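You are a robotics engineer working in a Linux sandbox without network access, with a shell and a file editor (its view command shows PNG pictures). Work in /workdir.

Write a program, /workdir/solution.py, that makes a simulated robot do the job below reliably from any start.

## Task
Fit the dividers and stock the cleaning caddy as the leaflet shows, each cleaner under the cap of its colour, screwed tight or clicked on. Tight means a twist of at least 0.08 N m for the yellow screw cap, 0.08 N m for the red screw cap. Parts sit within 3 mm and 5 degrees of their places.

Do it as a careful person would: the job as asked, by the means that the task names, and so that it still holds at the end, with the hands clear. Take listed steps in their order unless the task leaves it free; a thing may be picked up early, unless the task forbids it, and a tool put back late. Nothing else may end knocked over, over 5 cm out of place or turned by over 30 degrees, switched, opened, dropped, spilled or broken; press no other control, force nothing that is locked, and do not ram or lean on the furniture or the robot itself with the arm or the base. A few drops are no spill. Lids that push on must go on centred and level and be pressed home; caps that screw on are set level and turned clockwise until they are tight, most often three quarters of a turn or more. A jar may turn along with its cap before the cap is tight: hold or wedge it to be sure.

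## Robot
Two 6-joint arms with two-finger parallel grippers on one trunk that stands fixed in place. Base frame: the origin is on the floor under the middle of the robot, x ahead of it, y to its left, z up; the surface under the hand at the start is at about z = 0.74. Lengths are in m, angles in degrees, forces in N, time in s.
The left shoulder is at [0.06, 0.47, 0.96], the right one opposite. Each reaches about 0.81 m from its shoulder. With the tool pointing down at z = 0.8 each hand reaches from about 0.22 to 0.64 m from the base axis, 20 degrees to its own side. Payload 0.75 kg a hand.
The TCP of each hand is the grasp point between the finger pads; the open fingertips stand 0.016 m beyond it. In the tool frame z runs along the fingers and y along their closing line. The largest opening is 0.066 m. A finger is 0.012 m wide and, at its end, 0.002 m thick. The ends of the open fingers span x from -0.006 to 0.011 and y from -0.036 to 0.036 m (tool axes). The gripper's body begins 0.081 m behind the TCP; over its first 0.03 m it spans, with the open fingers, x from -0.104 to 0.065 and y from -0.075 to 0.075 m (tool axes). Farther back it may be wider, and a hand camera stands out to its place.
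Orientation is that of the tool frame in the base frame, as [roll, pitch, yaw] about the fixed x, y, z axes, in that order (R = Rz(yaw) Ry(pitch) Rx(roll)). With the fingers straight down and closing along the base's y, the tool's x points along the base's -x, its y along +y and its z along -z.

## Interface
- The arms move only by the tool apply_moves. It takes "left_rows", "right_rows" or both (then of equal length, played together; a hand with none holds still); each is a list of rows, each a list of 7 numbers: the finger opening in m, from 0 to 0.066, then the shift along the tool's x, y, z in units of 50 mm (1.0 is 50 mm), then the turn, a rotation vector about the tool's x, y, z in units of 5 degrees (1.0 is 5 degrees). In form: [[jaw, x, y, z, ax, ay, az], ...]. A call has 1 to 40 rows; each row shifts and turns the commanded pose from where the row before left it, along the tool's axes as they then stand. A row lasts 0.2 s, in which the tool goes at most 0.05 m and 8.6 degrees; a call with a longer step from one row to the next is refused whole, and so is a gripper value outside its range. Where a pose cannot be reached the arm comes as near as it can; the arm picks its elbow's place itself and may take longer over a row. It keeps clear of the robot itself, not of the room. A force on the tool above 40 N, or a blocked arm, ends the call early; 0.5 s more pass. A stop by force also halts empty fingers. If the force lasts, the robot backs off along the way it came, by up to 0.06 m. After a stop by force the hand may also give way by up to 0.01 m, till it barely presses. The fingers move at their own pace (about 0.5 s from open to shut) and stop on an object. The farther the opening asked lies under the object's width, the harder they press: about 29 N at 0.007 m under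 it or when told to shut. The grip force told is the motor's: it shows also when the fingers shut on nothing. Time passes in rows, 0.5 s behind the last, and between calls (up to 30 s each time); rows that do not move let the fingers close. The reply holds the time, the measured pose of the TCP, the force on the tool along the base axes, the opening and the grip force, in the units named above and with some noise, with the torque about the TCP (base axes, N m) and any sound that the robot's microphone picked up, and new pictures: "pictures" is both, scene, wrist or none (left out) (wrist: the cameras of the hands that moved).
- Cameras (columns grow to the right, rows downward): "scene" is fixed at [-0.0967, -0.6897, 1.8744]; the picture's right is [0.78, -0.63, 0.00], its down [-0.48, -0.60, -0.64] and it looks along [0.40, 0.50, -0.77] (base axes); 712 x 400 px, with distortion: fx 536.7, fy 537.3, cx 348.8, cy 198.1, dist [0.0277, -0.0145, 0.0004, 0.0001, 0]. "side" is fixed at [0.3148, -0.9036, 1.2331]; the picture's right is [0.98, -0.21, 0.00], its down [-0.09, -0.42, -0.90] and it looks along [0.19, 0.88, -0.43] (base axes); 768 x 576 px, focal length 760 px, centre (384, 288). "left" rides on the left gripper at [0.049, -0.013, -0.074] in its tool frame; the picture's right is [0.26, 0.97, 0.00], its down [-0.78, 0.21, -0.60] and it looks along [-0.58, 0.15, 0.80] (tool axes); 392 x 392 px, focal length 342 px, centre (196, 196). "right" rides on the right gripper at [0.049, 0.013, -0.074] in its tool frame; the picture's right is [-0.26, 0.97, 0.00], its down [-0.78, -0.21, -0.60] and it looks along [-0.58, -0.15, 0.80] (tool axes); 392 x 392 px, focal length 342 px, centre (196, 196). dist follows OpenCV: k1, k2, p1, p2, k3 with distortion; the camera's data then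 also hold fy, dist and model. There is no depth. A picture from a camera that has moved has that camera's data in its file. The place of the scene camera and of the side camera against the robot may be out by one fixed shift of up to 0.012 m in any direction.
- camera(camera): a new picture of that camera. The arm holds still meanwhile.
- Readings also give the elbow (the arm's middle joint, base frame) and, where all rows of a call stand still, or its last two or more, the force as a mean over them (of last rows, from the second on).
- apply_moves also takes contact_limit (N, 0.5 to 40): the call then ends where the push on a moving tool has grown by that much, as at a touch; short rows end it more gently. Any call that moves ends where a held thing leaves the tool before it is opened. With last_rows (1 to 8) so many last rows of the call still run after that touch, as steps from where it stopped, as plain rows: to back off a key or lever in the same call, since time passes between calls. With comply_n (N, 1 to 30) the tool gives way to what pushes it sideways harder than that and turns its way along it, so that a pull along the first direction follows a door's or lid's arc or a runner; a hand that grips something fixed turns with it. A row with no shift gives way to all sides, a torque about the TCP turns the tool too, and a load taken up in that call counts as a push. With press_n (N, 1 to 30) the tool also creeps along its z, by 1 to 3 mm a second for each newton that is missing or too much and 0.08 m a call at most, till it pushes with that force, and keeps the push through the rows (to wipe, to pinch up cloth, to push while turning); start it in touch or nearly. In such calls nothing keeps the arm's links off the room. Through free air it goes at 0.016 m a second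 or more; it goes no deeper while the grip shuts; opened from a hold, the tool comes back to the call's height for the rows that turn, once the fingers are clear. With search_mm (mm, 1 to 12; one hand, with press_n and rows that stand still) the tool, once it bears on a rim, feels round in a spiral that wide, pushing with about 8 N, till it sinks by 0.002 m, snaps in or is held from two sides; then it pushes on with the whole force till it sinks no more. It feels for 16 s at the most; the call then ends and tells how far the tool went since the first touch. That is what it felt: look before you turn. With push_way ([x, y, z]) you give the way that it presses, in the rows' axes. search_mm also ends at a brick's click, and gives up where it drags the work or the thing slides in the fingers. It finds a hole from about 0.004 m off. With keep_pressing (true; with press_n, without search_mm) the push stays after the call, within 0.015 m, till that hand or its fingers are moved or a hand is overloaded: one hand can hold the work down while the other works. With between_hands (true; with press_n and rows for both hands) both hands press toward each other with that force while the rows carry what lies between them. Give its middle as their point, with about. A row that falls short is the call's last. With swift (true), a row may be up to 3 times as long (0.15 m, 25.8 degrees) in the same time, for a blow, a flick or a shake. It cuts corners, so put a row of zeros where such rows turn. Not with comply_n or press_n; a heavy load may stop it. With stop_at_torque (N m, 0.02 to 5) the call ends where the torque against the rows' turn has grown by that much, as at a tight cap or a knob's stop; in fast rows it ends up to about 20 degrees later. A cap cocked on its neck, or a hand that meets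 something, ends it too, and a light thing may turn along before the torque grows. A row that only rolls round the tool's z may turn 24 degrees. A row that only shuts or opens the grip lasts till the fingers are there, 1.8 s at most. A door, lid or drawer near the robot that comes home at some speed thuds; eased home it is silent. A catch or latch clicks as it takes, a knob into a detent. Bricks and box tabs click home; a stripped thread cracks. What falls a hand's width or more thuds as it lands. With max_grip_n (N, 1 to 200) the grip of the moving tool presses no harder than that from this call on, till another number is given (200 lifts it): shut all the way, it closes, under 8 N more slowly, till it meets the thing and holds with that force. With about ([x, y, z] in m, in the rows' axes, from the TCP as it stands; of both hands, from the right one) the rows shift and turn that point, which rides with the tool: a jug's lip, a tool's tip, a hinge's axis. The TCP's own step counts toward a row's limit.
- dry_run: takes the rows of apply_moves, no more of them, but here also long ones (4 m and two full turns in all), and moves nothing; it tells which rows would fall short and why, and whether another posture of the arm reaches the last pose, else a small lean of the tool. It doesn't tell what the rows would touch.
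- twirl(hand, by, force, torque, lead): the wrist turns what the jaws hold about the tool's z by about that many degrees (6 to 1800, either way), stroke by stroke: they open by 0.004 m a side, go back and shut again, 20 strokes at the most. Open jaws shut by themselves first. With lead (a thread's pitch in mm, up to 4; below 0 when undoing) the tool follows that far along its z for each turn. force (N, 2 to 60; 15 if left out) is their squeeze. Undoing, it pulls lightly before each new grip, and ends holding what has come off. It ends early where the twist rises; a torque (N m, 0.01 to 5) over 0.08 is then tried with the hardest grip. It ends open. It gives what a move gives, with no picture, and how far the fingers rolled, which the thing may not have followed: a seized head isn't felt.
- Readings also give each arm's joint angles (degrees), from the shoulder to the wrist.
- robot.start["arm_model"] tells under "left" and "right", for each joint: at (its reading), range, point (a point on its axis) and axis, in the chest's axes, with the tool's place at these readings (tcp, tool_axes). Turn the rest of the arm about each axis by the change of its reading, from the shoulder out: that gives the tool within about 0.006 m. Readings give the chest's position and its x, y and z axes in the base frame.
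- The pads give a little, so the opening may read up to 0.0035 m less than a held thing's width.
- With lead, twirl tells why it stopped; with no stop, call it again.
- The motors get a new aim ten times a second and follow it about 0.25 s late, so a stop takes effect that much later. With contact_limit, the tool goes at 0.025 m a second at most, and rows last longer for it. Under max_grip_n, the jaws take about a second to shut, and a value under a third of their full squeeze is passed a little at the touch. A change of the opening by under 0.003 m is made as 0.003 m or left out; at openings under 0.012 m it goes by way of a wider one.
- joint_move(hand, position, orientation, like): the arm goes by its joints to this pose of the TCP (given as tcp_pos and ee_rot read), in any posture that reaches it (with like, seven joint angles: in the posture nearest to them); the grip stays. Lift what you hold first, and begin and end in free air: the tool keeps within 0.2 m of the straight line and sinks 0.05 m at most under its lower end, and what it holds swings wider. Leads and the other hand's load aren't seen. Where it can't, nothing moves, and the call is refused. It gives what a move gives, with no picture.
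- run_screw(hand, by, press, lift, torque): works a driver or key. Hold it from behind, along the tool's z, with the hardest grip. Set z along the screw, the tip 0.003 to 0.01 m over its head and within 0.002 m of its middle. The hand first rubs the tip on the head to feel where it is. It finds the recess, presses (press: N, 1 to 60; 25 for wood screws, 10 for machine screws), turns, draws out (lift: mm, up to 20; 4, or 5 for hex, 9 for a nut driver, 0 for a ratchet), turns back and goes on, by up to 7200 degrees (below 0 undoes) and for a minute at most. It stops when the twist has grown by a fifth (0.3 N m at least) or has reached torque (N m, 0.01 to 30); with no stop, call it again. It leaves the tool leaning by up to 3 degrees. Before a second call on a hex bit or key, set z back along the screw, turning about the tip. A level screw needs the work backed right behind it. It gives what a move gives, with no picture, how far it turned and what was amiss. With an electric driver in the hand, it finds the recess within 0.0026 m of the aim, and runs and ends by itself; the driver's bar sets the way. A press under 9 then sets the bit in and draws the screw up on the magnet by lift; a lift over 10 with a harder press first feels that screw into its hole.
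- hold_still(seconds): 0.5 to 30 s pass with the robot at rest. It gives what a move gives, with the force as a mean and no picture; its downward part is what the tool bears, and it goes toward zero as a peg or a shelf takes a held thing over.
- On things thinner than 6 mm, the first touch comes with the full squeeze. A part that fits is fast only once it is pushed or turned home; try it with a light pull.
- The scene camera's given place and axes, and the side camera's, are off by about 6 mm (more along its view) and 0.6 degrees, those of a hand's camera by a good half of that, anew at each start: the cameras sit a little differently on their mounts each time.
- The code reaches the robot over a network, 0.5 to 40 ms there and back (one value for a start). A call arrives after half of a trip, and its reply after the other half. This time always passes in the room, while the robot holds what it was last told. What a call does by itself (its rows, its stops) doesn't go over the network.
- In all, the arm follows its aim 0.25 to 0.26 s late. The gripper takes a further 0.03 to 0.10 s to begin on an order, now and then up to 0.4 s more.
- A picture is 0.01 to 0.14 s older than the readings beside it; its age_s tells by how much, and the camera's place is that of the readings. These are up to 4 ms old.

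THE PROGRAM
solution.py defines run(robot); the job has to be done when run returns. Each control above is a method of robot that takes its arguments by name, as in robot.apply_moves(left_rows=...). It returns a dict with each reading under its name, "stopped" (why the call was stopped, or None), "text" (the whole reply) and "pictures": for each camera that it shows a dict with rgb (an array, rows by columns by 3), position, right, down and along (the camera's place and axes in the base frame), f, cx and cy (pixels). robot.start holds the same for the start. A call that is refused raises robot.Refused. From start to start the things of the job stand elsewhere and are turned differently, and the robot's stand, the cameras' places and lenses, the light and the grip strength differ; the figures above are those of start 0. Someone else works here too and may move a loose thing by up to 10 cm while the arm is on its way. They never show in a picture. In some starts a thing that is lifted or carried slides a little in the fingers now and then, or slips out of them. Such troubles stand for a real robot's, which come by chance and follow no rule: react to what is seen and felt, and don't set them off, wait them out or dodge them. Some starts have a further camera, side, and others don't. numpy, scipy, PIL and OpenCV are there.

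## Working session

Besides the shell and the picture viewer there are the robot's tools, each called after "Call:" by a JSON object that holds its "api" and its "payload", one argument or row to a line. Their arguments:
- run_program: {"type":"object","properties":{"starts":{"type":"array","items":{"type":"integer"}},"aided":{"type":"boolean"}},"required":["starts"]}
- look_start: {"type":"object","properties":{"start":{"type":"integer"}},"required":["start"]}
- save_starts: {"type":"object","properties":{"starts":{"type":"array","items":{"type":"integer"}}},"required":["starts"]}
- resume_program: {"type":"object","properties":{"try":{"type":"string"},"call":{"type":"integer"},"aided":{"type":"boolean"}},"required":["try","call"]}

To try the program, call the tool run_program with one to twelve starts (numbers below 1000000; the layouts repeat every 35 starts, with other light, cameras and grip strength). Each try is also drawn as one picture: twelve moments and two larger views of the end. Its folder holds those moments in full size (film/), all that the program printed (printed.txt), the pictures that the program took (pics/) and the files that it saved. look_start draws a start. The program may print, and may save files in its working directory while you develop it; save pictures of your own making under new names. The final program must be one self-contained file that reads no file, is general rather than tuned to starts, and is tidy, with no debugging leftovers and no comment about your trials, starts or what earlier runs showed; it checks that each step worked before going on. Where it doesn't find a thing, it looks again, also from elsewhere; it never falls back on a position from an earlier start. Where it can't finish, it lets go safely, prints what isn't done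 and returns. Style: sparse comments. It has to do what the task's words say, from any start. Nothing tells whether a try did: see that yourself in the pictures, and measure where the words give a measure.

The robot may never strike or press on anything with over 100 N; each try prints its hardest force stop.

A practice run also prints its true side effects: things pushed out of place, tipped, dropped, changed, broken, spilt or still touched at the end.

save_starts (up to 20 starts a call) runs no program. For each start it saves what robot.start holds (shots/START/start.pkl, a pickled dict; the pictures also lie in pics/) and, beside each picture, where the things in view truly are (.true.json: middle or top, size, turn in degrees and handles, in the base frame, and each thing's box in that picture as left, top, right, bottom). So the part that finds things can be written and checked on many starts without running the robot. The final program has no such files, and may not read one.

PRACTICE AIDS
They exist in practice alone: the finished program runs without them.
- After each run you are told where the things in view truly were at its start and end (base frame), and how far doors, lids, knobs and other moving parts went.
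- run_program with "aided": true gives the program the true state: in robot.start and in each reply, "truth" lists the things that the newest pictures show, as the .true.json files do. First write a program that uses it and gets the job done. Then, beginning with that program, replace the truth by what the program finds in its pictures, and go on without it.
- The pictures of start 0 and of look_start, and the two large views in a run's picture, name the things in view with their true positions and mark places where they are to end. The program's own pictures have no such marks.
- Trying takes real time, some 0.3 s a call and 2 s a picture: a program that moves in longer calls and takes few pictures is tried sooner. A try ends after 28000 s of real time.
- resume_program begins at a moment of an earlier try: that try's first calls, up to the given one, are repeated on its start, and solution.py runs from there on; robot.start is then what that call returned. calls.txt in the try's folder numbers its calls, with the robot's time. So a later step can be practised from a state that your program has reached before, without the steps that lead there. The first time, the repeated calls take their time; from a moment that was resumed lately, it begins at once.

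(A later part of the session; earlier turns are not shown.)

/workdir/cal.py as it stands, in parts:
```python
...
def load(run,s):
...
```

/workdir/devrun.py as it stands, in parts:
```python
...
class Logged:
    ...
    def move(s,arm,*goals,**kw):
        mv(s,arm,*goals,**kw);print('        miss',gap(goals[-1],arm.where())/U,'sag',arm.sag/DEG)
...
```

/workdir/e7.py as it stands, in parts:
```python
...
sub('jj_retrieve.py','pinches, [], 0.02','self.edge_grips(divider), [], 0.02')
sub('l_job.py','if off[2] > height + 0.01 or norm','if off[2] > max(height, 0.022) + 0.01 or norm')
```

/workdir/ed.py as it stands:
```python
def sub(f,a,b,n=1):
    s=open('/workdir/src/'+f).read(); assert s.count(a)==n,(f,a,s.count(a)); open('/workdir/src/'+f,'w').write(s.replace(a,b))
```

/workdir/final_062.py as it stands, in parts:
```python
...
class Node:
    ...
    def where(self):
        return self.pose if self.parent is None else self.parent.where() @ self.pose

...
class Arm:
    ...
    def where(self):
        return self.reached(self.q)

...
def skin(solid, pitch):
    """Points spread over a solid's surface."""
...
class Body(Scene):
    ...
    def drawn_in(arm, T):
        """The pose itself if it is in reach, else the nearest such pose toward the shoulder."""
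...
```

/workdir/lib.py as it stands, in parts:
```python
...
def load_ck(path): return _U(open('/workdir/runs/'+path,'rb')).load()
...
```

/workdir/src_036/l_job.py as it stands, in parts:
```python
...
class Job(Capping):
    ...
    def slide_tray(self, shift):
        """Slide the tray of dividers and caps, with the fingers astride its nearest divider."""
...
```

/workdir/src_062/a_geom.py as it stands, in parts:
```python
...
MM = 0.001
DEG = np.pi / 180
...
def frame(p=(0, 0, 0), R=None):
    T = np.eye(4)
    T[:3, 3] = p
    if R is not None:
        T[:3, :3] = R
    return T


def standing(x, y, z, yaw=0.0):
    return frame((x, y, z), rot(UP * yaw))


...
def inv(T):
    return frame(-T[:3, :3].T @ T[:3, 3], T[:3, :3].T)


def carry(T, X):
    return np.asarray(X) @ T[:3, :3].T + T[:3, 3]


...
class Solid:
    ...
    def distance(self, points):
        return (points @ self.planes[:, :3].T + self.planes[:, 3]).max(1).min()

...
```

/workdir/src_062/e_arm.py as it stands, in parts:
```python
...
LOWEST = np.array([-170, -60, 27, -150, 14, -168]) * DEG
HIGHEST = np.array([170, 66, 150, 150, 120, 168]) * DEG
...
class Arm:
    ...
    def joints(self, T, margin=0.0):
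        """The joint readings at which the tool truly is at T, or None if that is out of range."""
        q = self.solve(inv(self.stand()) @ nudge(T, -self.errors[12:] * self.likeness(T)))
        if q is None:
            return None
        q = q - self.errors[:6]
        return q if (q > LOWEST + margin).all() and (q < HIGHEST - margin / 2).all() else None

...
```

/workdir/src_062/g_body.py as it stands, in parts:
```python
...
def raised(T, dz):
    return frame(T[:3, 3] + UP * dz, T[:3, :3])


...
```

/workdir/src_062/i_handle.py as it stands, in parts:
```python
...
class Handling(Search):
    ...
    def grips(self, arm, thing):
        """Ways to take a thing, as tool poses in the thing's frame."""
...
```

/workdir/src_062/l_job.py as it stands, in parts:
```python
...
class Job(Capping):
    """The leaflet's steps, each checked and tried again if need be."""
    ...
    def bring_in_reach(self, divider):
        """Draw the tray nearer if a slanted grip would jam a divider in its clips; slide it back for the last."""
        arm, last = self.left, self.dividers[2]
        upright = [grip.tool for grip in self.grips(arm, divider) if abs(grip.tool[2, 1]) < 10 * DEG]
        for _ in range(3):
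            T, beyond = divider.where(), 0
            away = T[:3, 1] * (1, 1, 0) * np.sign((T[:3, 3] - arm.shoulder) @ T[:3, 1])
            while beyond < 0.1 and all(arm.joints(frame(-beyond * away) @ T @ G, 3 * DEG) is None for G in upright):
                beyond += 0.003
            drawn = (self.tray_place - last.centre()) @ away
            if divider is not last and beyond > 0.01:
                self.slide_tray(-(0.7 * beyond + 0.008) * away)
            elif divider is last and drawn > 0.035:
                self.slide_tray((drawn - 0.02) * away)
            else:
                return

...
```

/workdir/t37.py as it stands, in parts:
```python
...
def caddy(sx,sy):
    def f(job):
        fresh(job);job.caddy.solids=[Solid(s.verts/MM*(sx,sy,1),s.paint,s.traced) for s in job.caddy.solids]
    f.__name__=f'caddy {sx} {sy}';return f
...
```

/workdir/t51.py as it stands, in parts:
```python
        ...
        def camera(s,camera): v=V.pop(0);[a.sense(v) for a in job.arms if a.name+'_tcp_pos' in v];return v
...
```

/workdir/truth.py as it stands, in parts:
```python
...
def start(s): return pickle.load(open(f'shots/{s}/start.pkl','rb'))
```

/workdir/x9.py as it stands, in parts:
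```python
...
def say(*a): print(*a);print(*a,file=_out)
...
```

```bash
cd /workdir && cat > t73.py <<'E'
exec(open('lib.py').read())
job=load_ck('061_start4105/ck_034.pkl');arm=job.left
for d,xs in ((job.dividers[0],(0.668,0.718)),(job.dividers[1],(0.628,0.678))):
  for x,y in ((xs[0],0.17),(xs[0],0.12),(xs[1],0.17)):
    T=standing(x,y,TABLE+TRAY,-np.pi/2);out=[]
    for lim in (1,4,7,10,13):
        G=[g.tool for g in job.grips(arm,d) if abs(g.tool[2,1])<lim*DEG]
        b=0
        while b<0.15 and all(arm.joints(frame((-b,0,0))@T@g,3*DEG) is None or arm.joints(raised(frame((-b,0,0))@T@g,0.04)) is None for g in G): b+=0.002
        b2=0
        while b2<0.15 and all(arm.joints(frame((-b2,0,0))@T@g,3*DEG) is None for g in G): b2+=0.002
        out.append((lim,round(b*1e3),round(b2*1e3)))
    print(d.name,x,y,out)
print(np.degrees(LOWEST),np.degrees(HIGHEST))
E
python3 t73.py; grep -h "^grip long\|^grip short" runs/06[01]*/full.txt runs/057*/full.txt | sed 's/  */ /g' | sort | head -40; cat src/e_arm.py
```

```text
grip long divider [ 55.00 0.00 45.00] cost 37 [167.08 19.34 86.47]
grip long divider [ 70.00 0.00 45.00] cost 35 [168.75 29.13 89.33]
grip long divider [ 70.00 0.00 45.00] cost 38 [166.76 19.48 85.74]
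grip long divider [ 70.00 0.00 45.00] cost 38 [167.31 19.46 85.98]
grip long divider [ 70.00 0.00 45.00] cost 41 [164.29 9.71 87.26]
grip long divider [ 70.00 0.00 45.00] cost 41 [165.66 29.16 82.97]
grip long divider [ 70.00 0.00 45.00] cost 44 [163.68 19.27 86.33]
grip short divider 1 [ 18.00 0.00 45.00] cost 14 [176.84 19.70 90.13]
grip short divider 1 [ 18.00 0.00 45.00] cost 17 [176.91 30.03 89.32]
grip short divider 1 [ 18.00 0.00 45.00] cost 20 [173.41 19.87 87.73]
grip short divider 1 [ 18.00 0.00 45.00] cost 20 [173.43 19.51 89.24]
grip short divider 1 [ 32.00 0.00 45.00] cost 13 [179.95 30.16 90.86]
grip short divider 1 [ 32.00 0.00 45.00] cost 16 [176.80 19.93 89.40]
grip short divider 1 [ 32.00 0.00 45.00] cost 16 [177.01 20.07 94.18]
grip short divider 1 [ 32.00 0.00 45.00] cost 22 [172.83 19.59 89.79]
grip short divider 2 [ 18.00 0.00 45.00] cost 2 [-179.65 0.09 90.36]
grip short divider 2 [ 18.00 0.00 45.00] cost 2 [179.77 0.01 90.84]
grip short divider 2 [ 18.00 0.00 45.00] cost 5 [179.62 9.90 91.42]
grip short divider 2 [ 32.00 0.00 45.00] cost 13 [-175.91 30.50 94.89]
grip short divider 2 [ 32.00 0.00 45.00] cost 4 [-179.60 0.09 -88.16]
grip short divider 2 [ 32.00 0.00 45.00] cost 4 [-179.92 0.00 -90.03]
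grip short divider 2 [ 32.00 0.00 45.00] cost 4 [179.53 -0.26 -91.83]
UPPER, FORE, HAND, CROOK = 0.3, 0.3, 0.1997, 0.06
LOWEST = np.array([-170, -60, 27, -150, 14, -168]) * DEG
HIGHEST = np.array([170, 66, 150, 150, 120, 168]) * DEG
FRICTION = np.array([0.15, 0.9, 0.6, 0.2, 0.3, 0.15]) * DEG
LEVERS = np.array([0.55, 0.55, 0.4, 0.25, 0.25, 0.25])
STIFFNESS = np.array([43, 265, 227, 10.4, 37, 10.4])
ARM_ERRORS = np.r_[np.array([1.5, 1.5, 1.5, 3, 3, 3]) * DEG, spread(4, 4, 0.5, 0.5)]
WOBBLE = spread(1.35, 1.35, 0.27, 0.27)
MOUNT_ERRORS = spread(3, 3, 0.4, 0.4)


def about(axis, angle):
    return rot(np.eye(3)[axis] * angle)


def pointing(yaw, lean=0.0, roll=0.0):
    """Tool axes, fingers down: lean swings them toward yaw, about their closing line; roll swings them leftward."""
    return about(2, yaw) @ about(0, roll) @ about(1, -lean) @ np.diag([-1.0, 1, -1])


class Arm:
    """One arm: its kinematics, the errors of its readings, and the aim that its motors hold."""

    def __init__(self, belief, name, start):
        self.belief, self.name, self.side = belief, name, 1 if name == "right" else -1
        self.shoulder = np.round(np.add(start["chest position"], start["arm_model"][name]["point"][1]), 3)
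        self.errors, self.sag = np.zeros(18), np.zeros(6)
        self.slots = belief.enrol(self, np.r_[ARM_ERRORS, WOBBLE])
        self.read, self.held, self.gripped = self.reading(start), None, 0.0
        self.sense(start)
        self.aim, self.jaw = self.read, self.width
        self.mount = inv(self.read) @ camera_pose(start["pictures"][name])
        self.gains = np.ones(3, np.float32)
        self.camera = Node(belief, name + " camera", pose=self.mount, parent=self, sigmas=MOUNT_ERRORS)
        self.fingers = Node(belief, name + " fingers", pose=np.eye(4), parent=self)

    def reading(self, reply):
        turn = Rotation.from_euler("xyz", reply[self.name + "_ee_rot"], degrees=True)
        return frame(reply[self.name + "_tcp_pos"], turn.as_matrix())

    def sense(self, reply):
        self.q = np.radians(reply[self.name + "_joint angles"])[[0, 1, 3, 4, 5, 6]]
        self.width, self.force = reply[self.name + "_grip_width"], np.array(reply[self.name + "_contact_force"])
        self.stands_at(self.reading(reply))

    def stands_at(self, read):
        keep = self.likeness(read)
        self.errors[12:] *= keep
        self.belief.fade(self.slots[12:], keep, WOBBLE * np.sqrt(1 - keep ** 2) * (1.4 if self.held else 1))
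        self.belief.fade(self.slots[:6], 1, np.full(6, 0.03 * DEG) * np.sqrt(1 - keep ** 2))
        q = self.solve(read)
        self.read, self.q = read, self.q if q is None else q

    def slipped(self):
        return self.held is not None and self.width < max(self.gripped - 4.5 * MM, 0.8 * MM)

    def took(self, pic):
        self.stands_at(pic.given @ inv(self.mount))

    def likeness(self, T):
        d = gap(self.read, T)
        return np.exp(-(norm(d[:3]) + 0.2 * norm(d[3:])) / 0.25)

    def chain(self, q):
        """The tool's pose, and a point and the axis of each joint."""
        s = self.side
        waist = about(2, s * q[0])
        upper = waist @ about(1, q[1])
        fore = upper @ about(1, q[2] - np.pi / 2)
        rolled = fore @ about(0, s * q[3])
        hand = rolled @ about(1, q[4]) @ about(0, s * q[5])
        elbow = self.shoulder + upper @ (CROOK, 0, UPPER)
        wrist = elbow + FORE * fore[:, 0]
        points = np.array([self.shoulder, self.shoulder, elbow, wrist, wrist, wrist])
        axes = np.array([s * UP, waist[:, 1], waist[:, 1], s * fore[:, 0], rolled[:, 1], s * hand[:, 0]])
        return frame(wrist + HAND * hand[:, 0], hand @ about(1, np.pi / 2)), points, axes

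    def solve(self, T):
        w = T[:3, 3] - HAND * T[:3, 2] - self.shoulder
        d, upper, crook = norm(w), np.hypot(CROOK, UPPER), np.arctan2(CROOK, UPPER)
        if not 0.1 < d < upper + FORE:
            return None
        waist = np.arctan2(w[1], w[0])
        shoulder = np.arccos(w[2] / d) - np.arccos((upper ** 2 + d * d - FORE ** 2) / (2 * upper * d)) - crook
        elbow = np.pi - np.arccos((upper ** 2 + FORE ** 2 - d * d) / (2 * upper * FORE)) + crook
        M = (about(2, waist) @ about(1, shoulder + elbow - np.pi / 2)).T @ T[:3, :3] @ about(1, -np.pi / 2)
        return np.array([self.side * waist, shoulder, elbow, self.side * np.arctan2(M[1, 0], -M[2, 0]),
                         np.arccos(np.clip(M[0, 0], -1, 1)), self.side * np.arctan2(M[0, 1], M[0, 2])])

    def stand(self):
        return nudge(frame(self.shoulder), self.errors[6:12]) @ frame(-self.shoulder)

    def reached(self, q):
        return nudge(self.stand() @ self.chain(q + self.errors[:6])[0], self.errors[12:])

    def where(self):
        return self.reached(self.q)

    def joints(self, T, margin=0.0):
        """The joint readings at which the tool truly is at T, or None if that is out of range."""
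        q = self.solve(inv(self.stand()) @ nudge(T, -self.errors[12:] * self.likeness(T)))
        if q is None:
            return None
        q = q - self.errors[:6]
        return q if (q > LOWEST + margin).all() and (q < HIGHEST - margin / 2).all() else None

    def jacobian(self):
        T, points, axes = self.chain(self.q + self.errors[:6])
        J = np.zeros((6, len(self.belief.P)))
        J[:, self.slots] = np.hstack([np.vstack([np.cross(points, axes).T, axes.T]),
                                      lever(np.eye(3), self.shoulder), lever(np.eye(3), T[:3, 3])])
        return J

    def correct(self, change):
        self.errors += change

    def rest(self, q):
        """The middle of the band, about their aim, in which friction lets the joints come to rest."""
        out = np.hypot(*(self.chain(q)[1][3] - self.shoulder)[:2])
        return np.array([0, 1.15 * out, -0.27, 0, 0.17, 0]) * DEG + self.sag

    def rows(self, path):
        """Rows that lead the joints along a path; the aim runs ahead of them by their friction."""
        rows, last, self.way = [], self.q, np.zeros(6)
        for q in path:
            self.way = np.clip(self.way + (q - last) / (0.1 * DEG), -1, 1)
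            aim = self.chain(np.maximum(q - self.rest(q) + self.way * FRICTION, LOWEST - 3 * DEG))[0]
            step = inv(self.aim) @ aim
            shift, turn = step[:3, 3], rotvec(step[:3, :3])
            # the shoulder lags if it has to lift a stretched arm fast
            lifting = (last[1] - q[1]) / np.interp(last[1], (0, 45 * DEG), (4.5 * DEG, 2.3 * DEG))
            parts = int(max(norm(shift) / 0.048, norm(turn) / (8.3 * DEG), lifting)) + 1
            for k in range(parts):
                rows.append([self.jaw, *(rot(-turn * k / parts) @ shift / parts / 0.05), *(turn / parts / (5 * DEG))])
            self.aim, last = aim, q
        return rows

    def give(self, q, point, force):
        """How far each joint's aim has to lead for a point of the tool to push with this force."""
        T, points, axes = self.chain(q)
        return np.cross(axes, carry(T, point) - points) @ force / STIFFNESS

    def learn(self, before):
        """Follow the band's middle from where the joints came to rest after a free move."""
        aimed = self.solve(self.aim)
        if aimed is not None:
            off = wrap(self.q - aimed) - self.rest(self.q)
            moved = (self.q - before) * np.sign(self.way) > 0.15 * DEG
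            beyond = off - np.clip(off, -FRICTION - 0.1 * DEG, FRICTION + 0.1 * DEG)
            change = np.where(moved, 0.3 * (off + np.sign(self.way) * FRICTION - beyond), 0) + beyond
            self.sag = np.clip(self.sag + change, -FRICTION - 0.4 * DEG, FRICTION + 0.4 * DEG)Traceback (most recent call last):
  File "/workdir/t73.py", line 2, in <module>
    job=load_ck('061_start4105/ck_034.pkl');arm=job.left
                                                ^^^^^^^^
AttributeError: 'tuple' object has no attribute 'left'
```

```bash
cd /workdir && sed -i "s/job=load_ck('061_start4105\/ck_034.pkl');/job=[o for o in load_ck('061_start4105\/ck_034.pkl') if hasattr(o,'left')][0];/" t73.py && python3 t73.py; grep -n "def tray_shape" -A12 src/b_things.py; grep -n "def rack_shape" -A8 src/b_things.py; grep -n "^CLIPS\|^KEEP_OUT\|^ROBOT_STAND\|^TABLE" src/*.py
```

```text
long divider 0.668 0.17 [(1, 32, 32), (4, 22, 22), (7, 14, 14), (10, 4, 4), (13, 0, 0)]
long divider 0.668 0.12 [(1, 42, 42), (4, 34, 34), (7, 26, 26), (10, 16, 16), (13, 8, 8)]
long divider 0.718 0.17 [(1, 82, 82), (4, 72, 72), (7, 64, 64), (10, 54, 54), (13, 46, 46)]
short divider 1 0.628 0.17 [(1, 0, 0), (4, 0, 0), (7, 0, 0), (10, 0, 0), (13, 0, 0)]
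short divider 1 0.628 0.12 [(1, 12, 12), (4, 4, 4), (7, 0, 0), (10, 0, 0), (13, 0, 0)]
short divider 1 0.678 0.17 [(1, 48, 48), (4, 40, 40), (7, 32, 32), (10, 24, 24), (13, 14, 14)]
[-170.00 -60.00  27.00 -150.00  14.00 -168.00] [170.00  66.00 150.00 150.00 120.00 168.00]
29:def tray_shape():
30-    """The rim and the clips of the tray that holds the dividers and the caps, about its middle pair of clips."""
31-    return ([Solid(block((s * 117, s * 125), (-68, 230), (0, 13)), "none") for s in (1, -1)]
32-            + [Solid(block((-125, 125), ys, (0, 13)), "none") for ys in ((-68, -60), (222, 230))]
33-            + [Solid(block((s * 34, s * 46), (y - 6, y + 6), (0, 16)), "none") for s in (1, -1) for y in CLIPS])
34-
35-
36-def bottle_shape(colour):
37-    body = [rounded(24.6, 2.2, 0), rounded(26.6, 4.2, 2), rounded(26.6, 4.2, 83.8), rounded(23, 1, 87.4)]
38-    return [Solid(np.vstack(body), colour), Solid(lathe((25, 87.4), (11.7, 101)), colour),
39-            Solid(lathe((11.7, 101), (11.7, 110.6)), colour), Solid(lathe((10.7, 110.6), (10.7, 110.8)), "metal")]
40-
41-
25:def rack_shape(clips):
26-    return [Solid(solid.verts / MM + (0, y, 0), "teal") for divider, y in clips.items() for solid in divider.solids]
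27-
28-
29-def tray_shape():
30-    """The rim and the clips of the tray that holds the dividers and the caps, about its middle pair of clips."""
31-    return ([Solid(block((s * 117, s * 125), (-68, 230), (0, 13)), "none") for s in (1, -1)]
32-            + [Solid(block((-125, 125), ys, (0, 13)), "none") for ys in ((-68, -60), (222, 230))]
33-            + [Solid(block((s * 34, s * 46), (y - 6, y + 6), (0, 16)), "none") for s in (1, -1) for y in CLIPS])
src/a_geom.py:15:TABLE = 0.74
src/b_things.py:67:ROBOT_STAND = Solid(block((-300, 190), (-700, 700), (600, 823)), "none", False)
src/b_things.py:68:KEEP_OUT = Solid(block((-300, 190), (-700, 700), (600, 845)), "none", False)
src/b_things.py:77:CLIPS = (-40, 0, 40)
src/c_pic.py:4:TABLE_TINT = (-0.19, -0.06)  # the logarithms of its red and its blue over its green
```

```bash
cd /workdir; python3 - <<'E'
import pickle,glob
s=pickle.load(open(sorted(glob.glob('shots/*/start.pkl'))[0],'rb'))
print(s['arm_model']['left']['range'])
E
```

```text
[[-175.0, 175.0], [-104.0, 70.0], [0.0, 0.0], [2.0, 178.0], [-175.0, 175.0], [-105.0, 126.0], [-175.0, 175.0]]
```

```bash
cd /workdir
python3 - <<'E'
from ed import sub
sub('l_job.py','''        upright = [grip.tool for grip in self.grips(arm, divider) if abs(grip.tool[2, 1]) < 10 * DEG]
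''','''        upright = [grip.tool for grip in self.grips(arm, divider) if abs(grip.tool[2, 1]) < 4 * DEG]
        rim = np.vstack([skin(solid, 0.02) for solid in self.tray.solids])
''')
sub('l_job.py','''            if divider is not last and beyond > 0.01:
                self.slide_tray(-(0.7 * beyond + 0.008) * away)
            elif divider is last and drawn > 0.035:
                self.slide_tray((drawn - 0.02) * away)
''','''            free = min(wall.distance(carry(inv(self.caddy.where()) @ self.tray.where(), rim))
                       for wall in self.caddy.solids) - 0.004
            print('REACH',divider.name,'beyond %.0f free %.0f drawn %.0f'%(beyond/MM,free/MM,drawn/MM))  # dbg
            if divider is not last and min(beyond, free) > 0.008:
                self.slide_tray(-min(0.8 * beyond + 0.006, free) * away)
            elif divider is last and drawn > (0.035 if free > 0.015 else 0.012):
                self.slide_tray(0.7 * drawn * away)
''')
E
cat > x15.py <<'E'
# how far the tray comes up with a divider; stop after the dividers
_move,_slide,_grasp=Job.move,Job.slide_tray,Job.grasp
def scene(s):
    r=s.robot.robot.camera(camera='scene');s.robot.n+=1;s.robot.L.append(('camera',{},{}));return r['truth']
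def tray(s): return [(t['name'][:3],round(t['centre'][0]*1e3),round(t['centre'][1]*1e3),t['yaw']) for t in scene(s) if t['name'] in('green shaker lid','cleaning caddy')]
def grasp(s,arm,th,g):
    _grasp(s,arm,th,g)
    if th in s.dividers and not th.fallen:
        T=arm.where();zs=[]
        for h in (0.009,0.018,0.027):
            s.move(arm,s.drawn_in(arm,raised(T,h)),pace=0.009,free=False)
            zs.append(max([round(t['foot_top_z'][1]*1e3)-757 for t in scene(s) if t['name']=='green shaker lid'],default=None))
        say('LIFT',th.name,'roll %.0f'%(g.tool[2,1]/DEG),zs)
def slide(s,shift):
    a=tray(s);_slide(s,shift);say('SLIDE',(shift[:2]/MM).round(),a,tray(s))
Job.grasp,Job.slide_tray=grasp,slide
_steps=Job.steps
def steps(s):
    for st in _steps(s):
        if st[1] in s.cleaners: return
        yield st
Job.steps=steps
judge=compare=lambda j:None
E
grep -n "def distance" -A8 src/a_geom.py; python3 build.py devrun.py x15.py x9.py
```

```text
99:    def distance(self, points):
100-        return (points @ self.planes[:, :3].T + self.planes[:, 3]).max(1).min()
101-
102-    def hit(self, origin, rays):
103-        t = np.full(len(rays), np.inf)
104-        to = self.centre - origin
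105-        near = np.flatnonzero(to @ to - (rays @ to) ** 2 < self.radius ** 2)
106-        if len(near):
107-            slope = rays[near] @ self.planes[:, :3].T
2763 lines
```

Call:
{"api": "run_program", "payload": {
  "starts": [7008,4101,4106,4110,4111],
  "aided": true
}}

```text
start 7008: the program ran to its end; ended at 221 s after 198 calls; force stops 0; side effects: none; picture: runs/066_start7008/film.png
truly, at the start (base frame, m): cleaning caddy middle [0.505, -0.108, 0.771], turned -140.0 degrees; long divider middle [0.668, 0.17, 0.772], turned -90.0 degrees; short divider middle [0.628, 0.17, 0.772], turned -90.0 degrees; short divider middle [0.588, 0.17, 0.772], turned -90.0 degrees; yellow bottle middle [0.492, -0.455, 0.8], turned -90.0 degrees; blue can middle [0.492, -0.295, 0.807], turned -90.0 degrees; orange can middle [0.588, -0.375, 0.807], turned -90.0 degrees; green shaker middle [0.588, -0.455, 0.792], turned -90.0 degrees; purple shaker middle [0.588, -0.295, 0.792], turned -90.0 degrees; red bottle middle [0.492, -0.375, 0.8], turned -90.0 degrees; yellow screw cap middle [0.434, 0.318, 0.749], turned 131.0 degrees; blue spray cap middle [0.526, 0.092, 0.76], turned -90.0 degrees; orange spray cap middle [0.448, 0.248, 0.76], turned -90.0 degrees; green shaker lid middle [0.526, 0.17, 0.751], turned -90.0 degrees; purple shaker lid middle [0.448, 0.092, 0.751], turned -90.0 degrees; red screw cap middle [0.526, 0.248, 0.753], turned -90.0 degrees
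truly, at the end (base frame, m): cleaning caddy middle [0.295, 0.031, 0.771], turned -90.0 degrees; long divider middle [0.295, 0.031, 0.772], turned 90.0 degrees; short divider middle [0.295, -0.004, 0.772], turned -180.0 degrees; short divider middle [0.294, 0.066, 0.772], turned 0.0 degrees; yellow bottle middle [0.492, -0.455, 0.8], turned -90.0 degrees; blue can middle [0.492, -0.295, 0.807], turned -90.0 degrees; orange can middle [0.588, -0.375, 0.807], turned -90.0 degrees; green shaker middle [0.588, -0.455, 0.792], turned -90.0 degrees; purple shaker middle [0.588, -0.295, 0.792], turned -90.0 degrees; red bottle middle [0.492, -0.375, 0.8], turned -90.0 degrees; yellow screw cap middle [0.434, 0.318, 0.749], turned 131.0 degrees; blue spray cap middle [0.505, 0.093, 0.76], turned -87.0 degrees; orange spray cap middle [0.42, 0.244, 0.76], turned -87.0 degrees; green shaker lid middle [0.501, 0.171, 0.751], turned -87.0 degrees; purple shaker lid middle [0.429, 0.088, 0.751], turned -87.0 degrees; red screw cap middle [0.496, 0.249, 0.753], turned -87.0 degrees
SLIDE [-23.00  -0.00] [('cle', 299, 30, -90.0), ('gre', 526, 170, -90.0)] [('cle', 299, 30, -90.0), ('gre', 508, 170, -88.0)]
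LIFT long divider roll -9 [6, 8, 2]
LIFT short divider 1 roll 0 [2, 2, 2]
LIFT short divider 2 roll 0 [2, 2, 2]
{'stopped on the way: stopped in row 1 (right hand): the held t': 1, 'the caddy is not where it was': 1}

start 4101: the program ran to its end; ended at 220 s after 194 calls; force stops 0; side effects: none; picture: runs/066_start4101/film.png
truly, at the start (base frame, m): cleaning caddy middle [0.505, -0.151, 0.771], turned -94.0 degrees; long divider middle [0.668, 0.12, 0.772], turned -90.0 degrees; short divider middle [0.628, 0.12, 0.772], turned -90.0 degrees; short divider middle [0.588, 0.12, 0.772], turned -90.0 degrees; yellow bottle middle [0.48, -0.504, 0.8], turned -89.0 degrees; blue can middle [0.477, -0.344, 0.807], turned -89.0 degrees; orange can middle [0.574, -0.422, 0.807], turned -89.0 degrees; green shaker middle [0.576, -0.502, 0.792], turned -89.0 degrees; purple shaker middle [0.573, -0.342, 0.792], turned -89.0 degrees; red bottle middle [0.478, -0.424, 0.8], turned -89.0 degrees; yellow screw cap middle [0.448, 0.12, 0.753], turned -90.0 degrees; blue spray cap middle [0.526, 0.042, 0.76], turned -90.0 degrees; orange spray cap middle [0.448, 0.198, 0.76], turned -90.0 degrees; green shaker lid middle [0.526, 0.12, 0.751], turned -90.0 degrees; purple shaker lid middle [0.448, 0.042, 0.751], turned -90.0 degrees; red screw cap middle [0.526, 0.198, 0.753], turned -90.0 degrees
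truly, at the end (base frame, m): cleaning caddy middle [0.299, 0.03, 0.771], turned -93.0 degrees; long divider middle [0.299, 0.031, 0.772], turned -93.0 degrees; short divider middle [0.297, -0.004, 0.772], turned -3.0 degrees; short divider middle [0.3, 0.065, 0.772], turned 177.0 degrees; yellow bottle middle [0.48, -0.504, 0.8], turned -89.0 degrees; blue can middle [0.477, -0.344, 0.807], turned -89.0 degrees; orange can middle [0.574, -0.422, 0.807], turned -89.0 degrees; green shaker middle [0.576, -0.502, 0.792], turned -89.0 degrees; purple shaker middle [0.573, -0.342, 0.792], turned -89.0 degrees; red bottle middle [0.478, -0.424, 0.8], turned -89.0 degrees; yellow screw cap middle [0.426, 0.116, 0.753], turned -87.0 degrees; blue spray cap middle [0.506, 0.041, 0.76], turned -87.0 degrees; orange spray cap middle [0.422, 0.194, 0.76], turned -88.0 degrees; green shaker lid middle [0.503, 0.119, 0.751], turned -87.0 degrees; purple shaker lid middle [0.43, 0.038, 0.751], turned -87.0 degrees; red screw cap middle [0.499, 0.197, 0.753], turned -87.0 degrees
SLIDE [-26.00  -0.00] [('cle', 298, 25, -91.0), ('gre', 526, 120, -90.0)] [('cle', 298, 25, -91.0), ('gre', 506, 119, -88.0)]
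SLIDE [ -9.00  -0.00] [('cle', 298, 25, -91.0), ('gre', 506, 119, -88.0)] [('cle', 298, 25, -91.0), ('gre', 502, 120, -87.0)]
LIFT long divider roll 9 [3, 2, 2]
LIFT short divider 1 roll 3 [2, 2, 2]
LIFT short divider 2 roll 0 [2, 2, 2]
{'the short divider 1 does not go down': 1}

start 4106: the program ran to its end; ended at 241 s after 199 calls; force stops 0; side effects: none; picture: runs/066_start4106/film.png
truly, at the start (base frame, m): cleaning caddy middle [0.55, -0.137, 0.771], turned -14.0 degrees; long divider middle [0.718, 0.17, 0.772], turned -90.0 degrees; short divider middle [0.678, 0.17, 0.772], turned -90.0 degrees; short divider middle [0.638, 0.17, 0.772], turned -90.0 degrees; yellow bottle middle [0.542, -0.455, 0.8], turned -90.0 degrees; blue can middle [0.542, -0.295, 0.807], turned -90.0 degrees; orange can middle [0.638, -0.375, 0.807], turned -90.0 degrees; green shaker middle [0.638, -0.455, 0.792], turned -90.0 degrees; purple shaker middle [0.638, -0.295, 0.792], turned -90.0 degrees; red bottle middle [0.542, -0.375, 0.8], turned -90.0 degrees; yellow screw cap middle [0.498, 0.17, 0.753], turned -90.0 degrees; blue spray cap middle [0.576, 0.092, 0.76], turned -90.0 degrees; orange spray cap middle [0.508, 0.341, 0.756], turned -108.0 degrees; green shaker lid middle [0.576, 0.17, 0.751], turned -90.0 degrees; purple shaker lid middle [0.498, 0.092, 0.751], turned -90.0 degrees; red screw cap middle [0.576, 0.248, 0.753], turned -90.0 degrees
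truly, at the end (base frame, m): cleaning caddy middle [0.307, 0.043, 0.771], turned -89.0 degrees; long divider middle [0.307, 0.043, 0.772], turned -89.0 degrees; short divider middle [0.307, 0.008, 0.772], turned -179.0 degrees; short divider middle [0.306, 0.077, 0.772], turned -179.0 degrees; yellow bottle middle [0.542, -0.455, 0.8], turned -90.0 degrees; blue can middle [0.542, -0.295, 0.807], turned -90.0 degrees; orange can middle [0.638, -0.375, 0.807], turned -90.0 degrees; green shaker middle [0.638, -0.455, 0.792], turned -90.0 degrees; purple shaker middle [0.638, -0.295, 0.792], turned -90.0 degrees; red bottle middle [0.542, -0.375, 0.8], turned -90.0 degrees; yellow screw cap middle [0.482, 0.165, 0.753], turned -85.0 degrees; blue spray cap middle [0.566, 0.093, 0.76], turned -85.0 degrees; orange spray cap middle [0.508, 0.341, 0.756], turned -108.0 degrees; green shaker lid middle [0.559, 0.171, 0.751], turned -85.0 degrees; purple shaker lid middle [0.488, 0.087, 0.751], turned -85.0 degrees; red screw cap middle [0.553, 0.249, 0.753], turned -85.0 degrees
SLIDE [-66.00   1.00] [('cle', 302, 37, -89.0), ('gre', 576, 170, -90.0)] [('cle', 302, 37, -89.0), ('gre', 520, 164, -82.0)]
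LIFT long divider roll 3 [2, 2, 2]
LIFT short divider 1 roll 0 [2, 2, 2]
SLIDE [ 40.00   6.00] [('cle', 306, 42, -89.0), ('gre', 520, 165, -82.0)] [('cle', 306, 42, -89.0), ('gre', 560, 171, -86.0)]
LIFT short divider 2 roll 0 [2, 2, 2]
{}

start 4110: the program ran to its end; ended at 211 s after 179 calls; force stops 0; side effects: none; picture: runs/066_start4110/film.png
truly, at the start (base frame, m): cleaning caddy middle [0.454, -0.174, 0.771], turned -19.0 degrees; long divider middle [0.668, 0.12, 0.772], turned -90.0 degrees; short divider middle [0.628, 0.12, 0.772], turned -90.0 degrees; short divider middle [0.588, 0.12, 0.772], turned -90.0 degrees; yellow bottle middle [0.492, -0.505, 0.8], turned -90.0 degrees; blue can middle [0.492, -0.345, 0.807], turned -90.0 degrees; orange can middle [0.588, -0.425, 0.807], turned -90.0 degrees; green shaker middle [0.588, -0.505, 0.792], turned -90.0 degrees; purple shaker middle [0.588, -0.345, 0.792], turned -90.0 degrees; red bottle middle [0.492, -0.425, 0.8], turned -90.0 degrees; yellow screw cap middle [0.457, 0.134, 0.753], turned 105.0 degrees; blue spray cap middle [0.526, 0.042, 0.76], turned -90.0 degrees; orange spray cap middle [0.464, 0.278, 0.756], turned 134.0 degrees; green shaker lid middle [0.526, 0.12, 0.751], turned -90.0 degrees; purple shaker lid middle [0.448, 0.042, 0.751], turned -90.0 degrees; red screw cap middle [0.526, 0.198, 0.753], turned -90.0 degrees
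truly, at the end (base frame, m): cleaning caddy middle [0.292, 0.034, 0.771], turned -90.0 degrees; long divider middle [0.292, 0.034, 0.772], turned -90.0 degrees; short divider middle [0.292, 0.0, 0.772], turned 180.0 degrees; short divider middle [0.292, 0.068, 0.772], turned 179.0 degrees; yellow bottle middle [0.492, -0.505, 0.8], turned -90.0 degrees; blue can middle [0.492, -0.345, 0.807], turned -90.0 degrees; orange can middle [0.588, -0.425, 0.807], turned -90.0 degrees; green shaker middle [0.588, -0.505, 0.792], turned -90.0 degrees; purple shaker middle [0.588, -0.345, 0.792], turned -90.0 degrees; red bottle middle [0.492, -0.425, 0.8], turned -90.0 degrees; yellow screw cap middle [0.442, 0.13, 0.753], turned 107.0 degrees; blue spray cap middle [0.515, 0.04, 0.76], turned -88.0 degrees; orange spray cap middle [0.464, 0.278, 0.756], turned 134.0 degrees; green shaker lid middle [0.512, 0.118, 0.751], turned -88.0 degrees; purple shaker lid middle [0.437, 0.038, 0.751], turned -88.0 degrees; red screw cap middle [0.509, 0.196, 0.753], turned -88.0 degrees
SLIDE [-35.00  -0.00] [('cle', 290, 31, -91.0), ('gre', 526, 120, -90.0)] [('cle', 290, 31, -91.0), ('gre', 493, 117, -86.0)]
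LIFT long divider roll 3 [2, 2, 2]
LIFT short divider 1 roll 0 [2, 2, 2]
SLIDE [ 23.00   2.00] [('cle', 290, 37, -90.0), ('gre', 493, 117, -86.0)] [('cle', 290, 37, -90.0), ('gre', 513, 119, -88.0)]
LIFT short divider 2 roll 0 [2, 2, 2]
{}

start 4111: the program ran to its end; ended at 250 s after 205 calls; force stops 0; side effects: none; picture: runs/066_start4111/film.png
truly, at the start (base frame, m): cleaning caddy middle [0.52, -0.143, 0.771], turned -175.0 degrees; long divider middle [0.668, 0.17, 0.772], turned -90.0 degrees; short divider middle [0.628, 0.17, 0.772], turned -90.0 degrees; short divider middle [0.588, 0.17, 0.772], turned -90.0 degrees; yellow bottle middle [0.492, -0.455, 0.8], turned -90.0 degrees; blue can middle [0.492, -0.295, 0.807], turned -90.0 degrees; orange can middle [0.588, -0.375, 0.807], turned -90.0 degrees; green shaker middle [0.588, -0.455, 0.792], turned -90.0 degrees; purple shaker middle [0.588, -0.295, 0.792], turned -90.0 degrees; red bottle middle [0.492, -0.375, 0.8], turned -90.0 degrees; yellow screw cap middle [0.439, 0.185, 0.753], turned -148.0 degrees; blue spray cap middle [0.526, 0.092, 0.76], turned -90.0 degrees; orange spray cap middle [0.448, 0.248, 0.76], turned -90.0 degrees; green shaker lid middle [0.526, 0.17, 0.751], turned -90.0 degrees; purple shaker lid middle [0.448, 0.092, 0.751], turned -90.0 degrees; red screw cap middle [0.526, 0.248, 0.753], turned -90.0 degrees
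truly, at the end (base frame, m): cleaning caddy middle [0.305, 0.031, 0.771], turned -88.0 degrees; long divider middle [0.305, 0.031, 0.772], turned 92.0 degrees; short divider middle [0.306, -0.004, 0.772], turned -178.0 degrees; short divider middle [0.304, 0.065, 0.772], turned -178.0 degrees; yellow bottle middle [0.492, -0.455, 0.8], turned -90.0 degrees; blue can middle [0.492, -0.295, 0.807], turned -90.0 degrees; orange can middle [0.588, -0.375, 0.807], turned -90.0 degrees; green shaker middle [0.588, -0.455, 0.792], turned -90.0 degrees; purple shaker middle [0.588, -0.295, 0.792], turned -90.0 degrees; red bottle middle [0.492, -0.375, 0.8], turned -90.0 degrees; yellow screw cap middle [0.423, 0.185, 0.753], turned -145.0 degrees; blue spray cap middle [0.511, 0.094, 0.76], turned -88.0 degrees; orange spray cap middle [0.43, 0.248, 0.76], turned -88.0 degrees; green shaker lid middle [0.51, 0.173, 0.751], turned -88.0 degrees; purple shaker lid middle [0.436, 0.092, 0.751], turned -88.0 degrees; red screw cap middle [0.507, 0.251, 0.753], turned -88.0 degrees
SLIDE [-23.00   0.00] [('cle', 302, 32, -90.0), ('gre', 526, 170, -90.0)] [('cle', 302, 32, -90.0), ('gre', 508, 170, -88.0)]
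SLIDE [-18.00  -0.00] [('cle', 302, 32, -90.0), ('gre', 508, 170, -88.0)] [('cle', 302, 32, -90.0), ('gre', 497, 172, -87.0)]
LIFT long divider roll -9 [5, 8, 2]
LIFT short divider 1 roll 0 [2, 2, 2]
SLIDE [ 20.00   1.00] [('cle', 304, 29, -88.0), ('gre', 495, 172, -87.0)] [('cle', 304, 29, -88.0), ('gre', 511, 173, -88.0)]
LIFT short divider 2 roll 0 [2, 2, 2]
{'the long divider is not where it was': 1}
```

```bash
cd /workdir && grep -h "^REACH\|^grip" runs/066*/full.txt | sed 's/  */ /g'; awk '/fetch_caddy caddy True/{f=1} f' runs/066_start4111/full.txt | grep -v "miss" | sed 's/  */ /g' | cut -c1-170 | head -42
```

```text
REACH long divider beyond 27 free 26 drawn 1
REACH long divider beyond 15 free 9 drawn 5
REACH long divider beyond 6 free 6 drawn 7
grip long divider [ 70.00 0.00 45.00] cost 35 [169.09 29.73 88.34]
REACH short divider 1 beyond 0 free 6 drawn 11
grip short divider 1 [ 32.00 0.00 45.00] cost 16 [175.94 19.99 91.94]
REACH short divider 2 beyond 0 free 10 drawn 8
grip short divider 2 [ 32.00 0.00 45.00] cost 7 [179.53 9.82 92.30]
REACH long divider beyond 75 free 76 drawn 2
REACH long divider beyond 0 free 23 drawn 59
grip long divider [ 70.00 0.00 45.00] cost 23 [175.44 29.41 94.73]
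REACH short divider 1 beyond 0 free 20 drawn 57
grip short divider 1 [ 32.00 0.00 45.00] cost 10 [-179.90 19.88 97.59]
REACH short divider 2 beyond 0 free 20 drawn 57
REACH short divider 2 beyond 0 free 54 drawn 18
grip short divider 2 [ 32.00 0.00 45.00] cost 13 [-176.85 29.72 94.85]
REACH long divider beyond 39 free 35 drawn -1
REACH long divider beyond 0 free 4 drawn 34
grip long divider [ 70.00 0.00 45.00] cost 23 [176.30 30.12 92.61]
REACH short divider 1 beyond 0 free 3 drawn 34
grip short divider 1 [ 32.00 0.00 45.00] cost 10 [-179.74 20.02 95.04]
REACH short divider 2 beyond 0 free 6 drawn 33
REACH short divider 2 beyond 0 free 26 drawn 13
grip short divider 2 [ 32.00 0.00 45.00] cost 7 [-176.24 9.79 92.86]
REACH long divider beyond 24 free 23 drawn -0
REACH long divider beyond 15 free 23 drawn 7
REACH long divider beyond 0 free -3 drawn 6
grip long divider [ 70.00 0.00 45.00] cost 32 [168.14 19.83 89.00]
REACH long divider beyond 0 free -5 drawn 26
grip long divider [ 70.00 0.00 45.00] cost 26 [-170.73 -0.11 -86.99]
REACH short divider 1 beyond 0 free -5 drawn 27
grip short divider 1 [ 18.00 0.00 45.00] cost 5 [179.80 9.77 92.89]
REACH short divider 2 beyond 0 free -5 drawn 28
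REACH short divider 2 beyond 0 free 23 drawn 16
grip short divider 2 [ 18.00 0.00 45.00] cost 2 [-176.41 -0.25 92.83]
REACH long divider beyond 21 free 26 drawn -1
REACH long divider beyond 0 free 27 drawn 18
grip long divider [ 82.00 0.00 45.00] cost 28 [-169.74 -0.01 -88.27]
REACH short divider 1 beyond 0 free 27 drawn 18
grip short divider 1 [ 32.00 0.00 45.00] cost 10 [179.57 19.85 92.12]
REACH short divider 2 beyond 0 free 27 drawn 23
grip short divider 2 [ 18.00 0.00 45.00] cost 2 [179.59 0.52 91.32]
=== fetch_caddy caddy True call 36
=== checkpoint 036 call 36
REACH long divider beyond 24 free 23 drawn -0
[38] 64s 15 l [0.5882, 0.2012, 0.8315] w0.0661 g0.1 F[-7.3, 3.7, -1.0] 
 [39] left sees green_cap:0.90 red_cap:0.98 short_divi:0.94 short_divi:0.91
[40] 66s 2 l [0.5862, 0.2015, 0.8148] w0.0202 g0.0 F[8.8, -5.5, -1.5] 
[41] 67s 3 l [0.5865, 0.2019, 0.7931] w0.0202 g0.0 F[2.5, -1.2, 0.9] 
[42] 69s 6 l [0.5616, 0.2048, 0.7985] w0.0124 g1.5 F[9.5, -4.0, -1.9] 
[43] 70s 1 l [0.5594, 0.2021, 0.7989] w0.0265 g0.1 F[7.5, -2.6, -0.4] 
[44] 71s 4 l [0.5609, 0.2012, 0.8531] w0.0265 g0.1 F[0.9, 0.0, -1.5] 
[45] 72s joint_move l [0.5606, 0.2033, 0.8514] w0.0265 g0.1 F[3.8, -2.6, 0.6] 
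[46] 75s 15 l [0.466, 0.2149, 0.9876] w0.0265 g0.1 F[4.8, -3.7, -0.3] 
 refit red cap 0.11 -> 0.94 [ -0.23 -5.97 -4.14 -0.42 0.29 -0.83]
 refit green cap 0.48 -> 0.84 [ -0.52 -3.14 -3.25 -0.09 -0.36 0.42]
 [47] left sees blue_cap:0.90 short_divi:0.83 red_cap:0.94 green_cap:0.84 purple_cap:0.81 long_divid:0.52
[48] 77s 2 l [0.4612, 0.2011, 1.0157] w0.0265 g0.1 F[-5.3, 3.8, -2.3] 
 [49] left sees orange_cap:1.00 yellow_cap:1.00 red_cap:0.83 green_cap:0.78 purple_cap:0.67 blue_cap:0.94 short_divi:0.93 short_divi:0.84 long_divid:0.92
SLIDE [-23.00 0.00] [('cle', 302, 32, -90.0), ('gre', 526, 170, -90.0)] [('cle', 302, 32, -90.0), ('gre', 508, 170, -88.0)]
REACH long divider beyond 15 free 23 drawn 7
[52] 81s 16 l [0.5826, 0.2062, 0.8378] w0.0661 g0.0 F[-7.0, 4.1, -0.1] 
 [53] left sees green_cap:0.65 red_cap:1.00 short_divi:0.91 short_divi:0.91 long_divid:0.69
[54] 82s 3 l [0.5689, 0.2059, 0.8196] w0.0202 g0.1 F[9.3, -4.3, -1.3] 
[55] 84s 3 l [0.5705, 0.2047, 0.7929] w0.0202 g0.0 F[1.6, -0.5, 0.0] 
[56] 85s 5 l [0.5502, 0.2062, 0.7949] w0.0124 g1.2 F[9.3, -3.8, -1.7] 
[57] 86s 1 l [0.5479, 0.2043, 0.7946] w0.0265 g0.1 F[7.3, -4.1, -1.9] 
[58] 87s 4 l [0.5492, 0.2037, 0.846] w0.0265 g0.0 F[0.6, -1.0, -2.8] 
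[59] 88s joint_move l [0.5497, 0.2033, 0.846] w0.0265 g0.0 F[0.4, -0.7, -1.7] 
[60] 91s 15 l [0.4614, 0.2167, 0.9909] w0.0265 g0.1 F[4.7, -2.5, 0.0] 
 refit red cap 0.03 -> 0.94 [ -3.11 -18.41 -13.94 -0.59 0.58 -1.12]
 refit green cap 0.02 -> 0.82 [ -2.42 -15.30 -12.02 0.02 0.62 -0.90]
 refit purple cap 0.03 -> 0.88 [ -4.87 -11.62 -9.19 0.22 -0.16 0.11]
 refit blue cap 0.08 -> 0.90 [ -0.84 -11.26 -8.84 -0.23 0.53 0.13]
 [61] left sees short_divi:0.89 short_divi:0.91 long_divid:0.89 red_cap:0.94 green_cap:0.82 purple_cap:0.88 blue_cap:0.90
[62] 94s 8 l [0.2927, 0.2371, 1.0198] w0.0265 g0.1 F[3.5, -2.4, 0.4] 
 refit green cap 0.09 -> 0.94 [ 5.20 11.95 5.82 -0.39 0.15 0.15]
 refit blue cap 0.19 -> 1.00 [ 2.54 11.13 5.12 0.04 1.78 -2.28]
 refit caddy 0.44 -> 0.73 [ 10.69 14.52 9.56 0.11 -0.25 0.35]
 refit short divider 2 0.17 -> 0.86 [ 2.95 14.42 7.57 -0.99 1.50 0.70]
 refit long divider 0.23 -> 0.97 [ 2.83 14.30 6.65 -1.82 0.73 0.53]
 [63] left sees yellow_cap:0.92 orange_cap:0.75 green_cap:0.94 blue_cap:1.00 caddy:0.73 short_divi:0.86 long_divid:0.97
SLIDE [-18.00 -0.00] [('cle', 302, 32, -90.0), ('gre', 508, 170, -88.0)] [('cle', 302, 32, -90.0), ('gre', 497, 172, -87.0)]
REACH long divider beyond 0 free -3 drawn 6
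```

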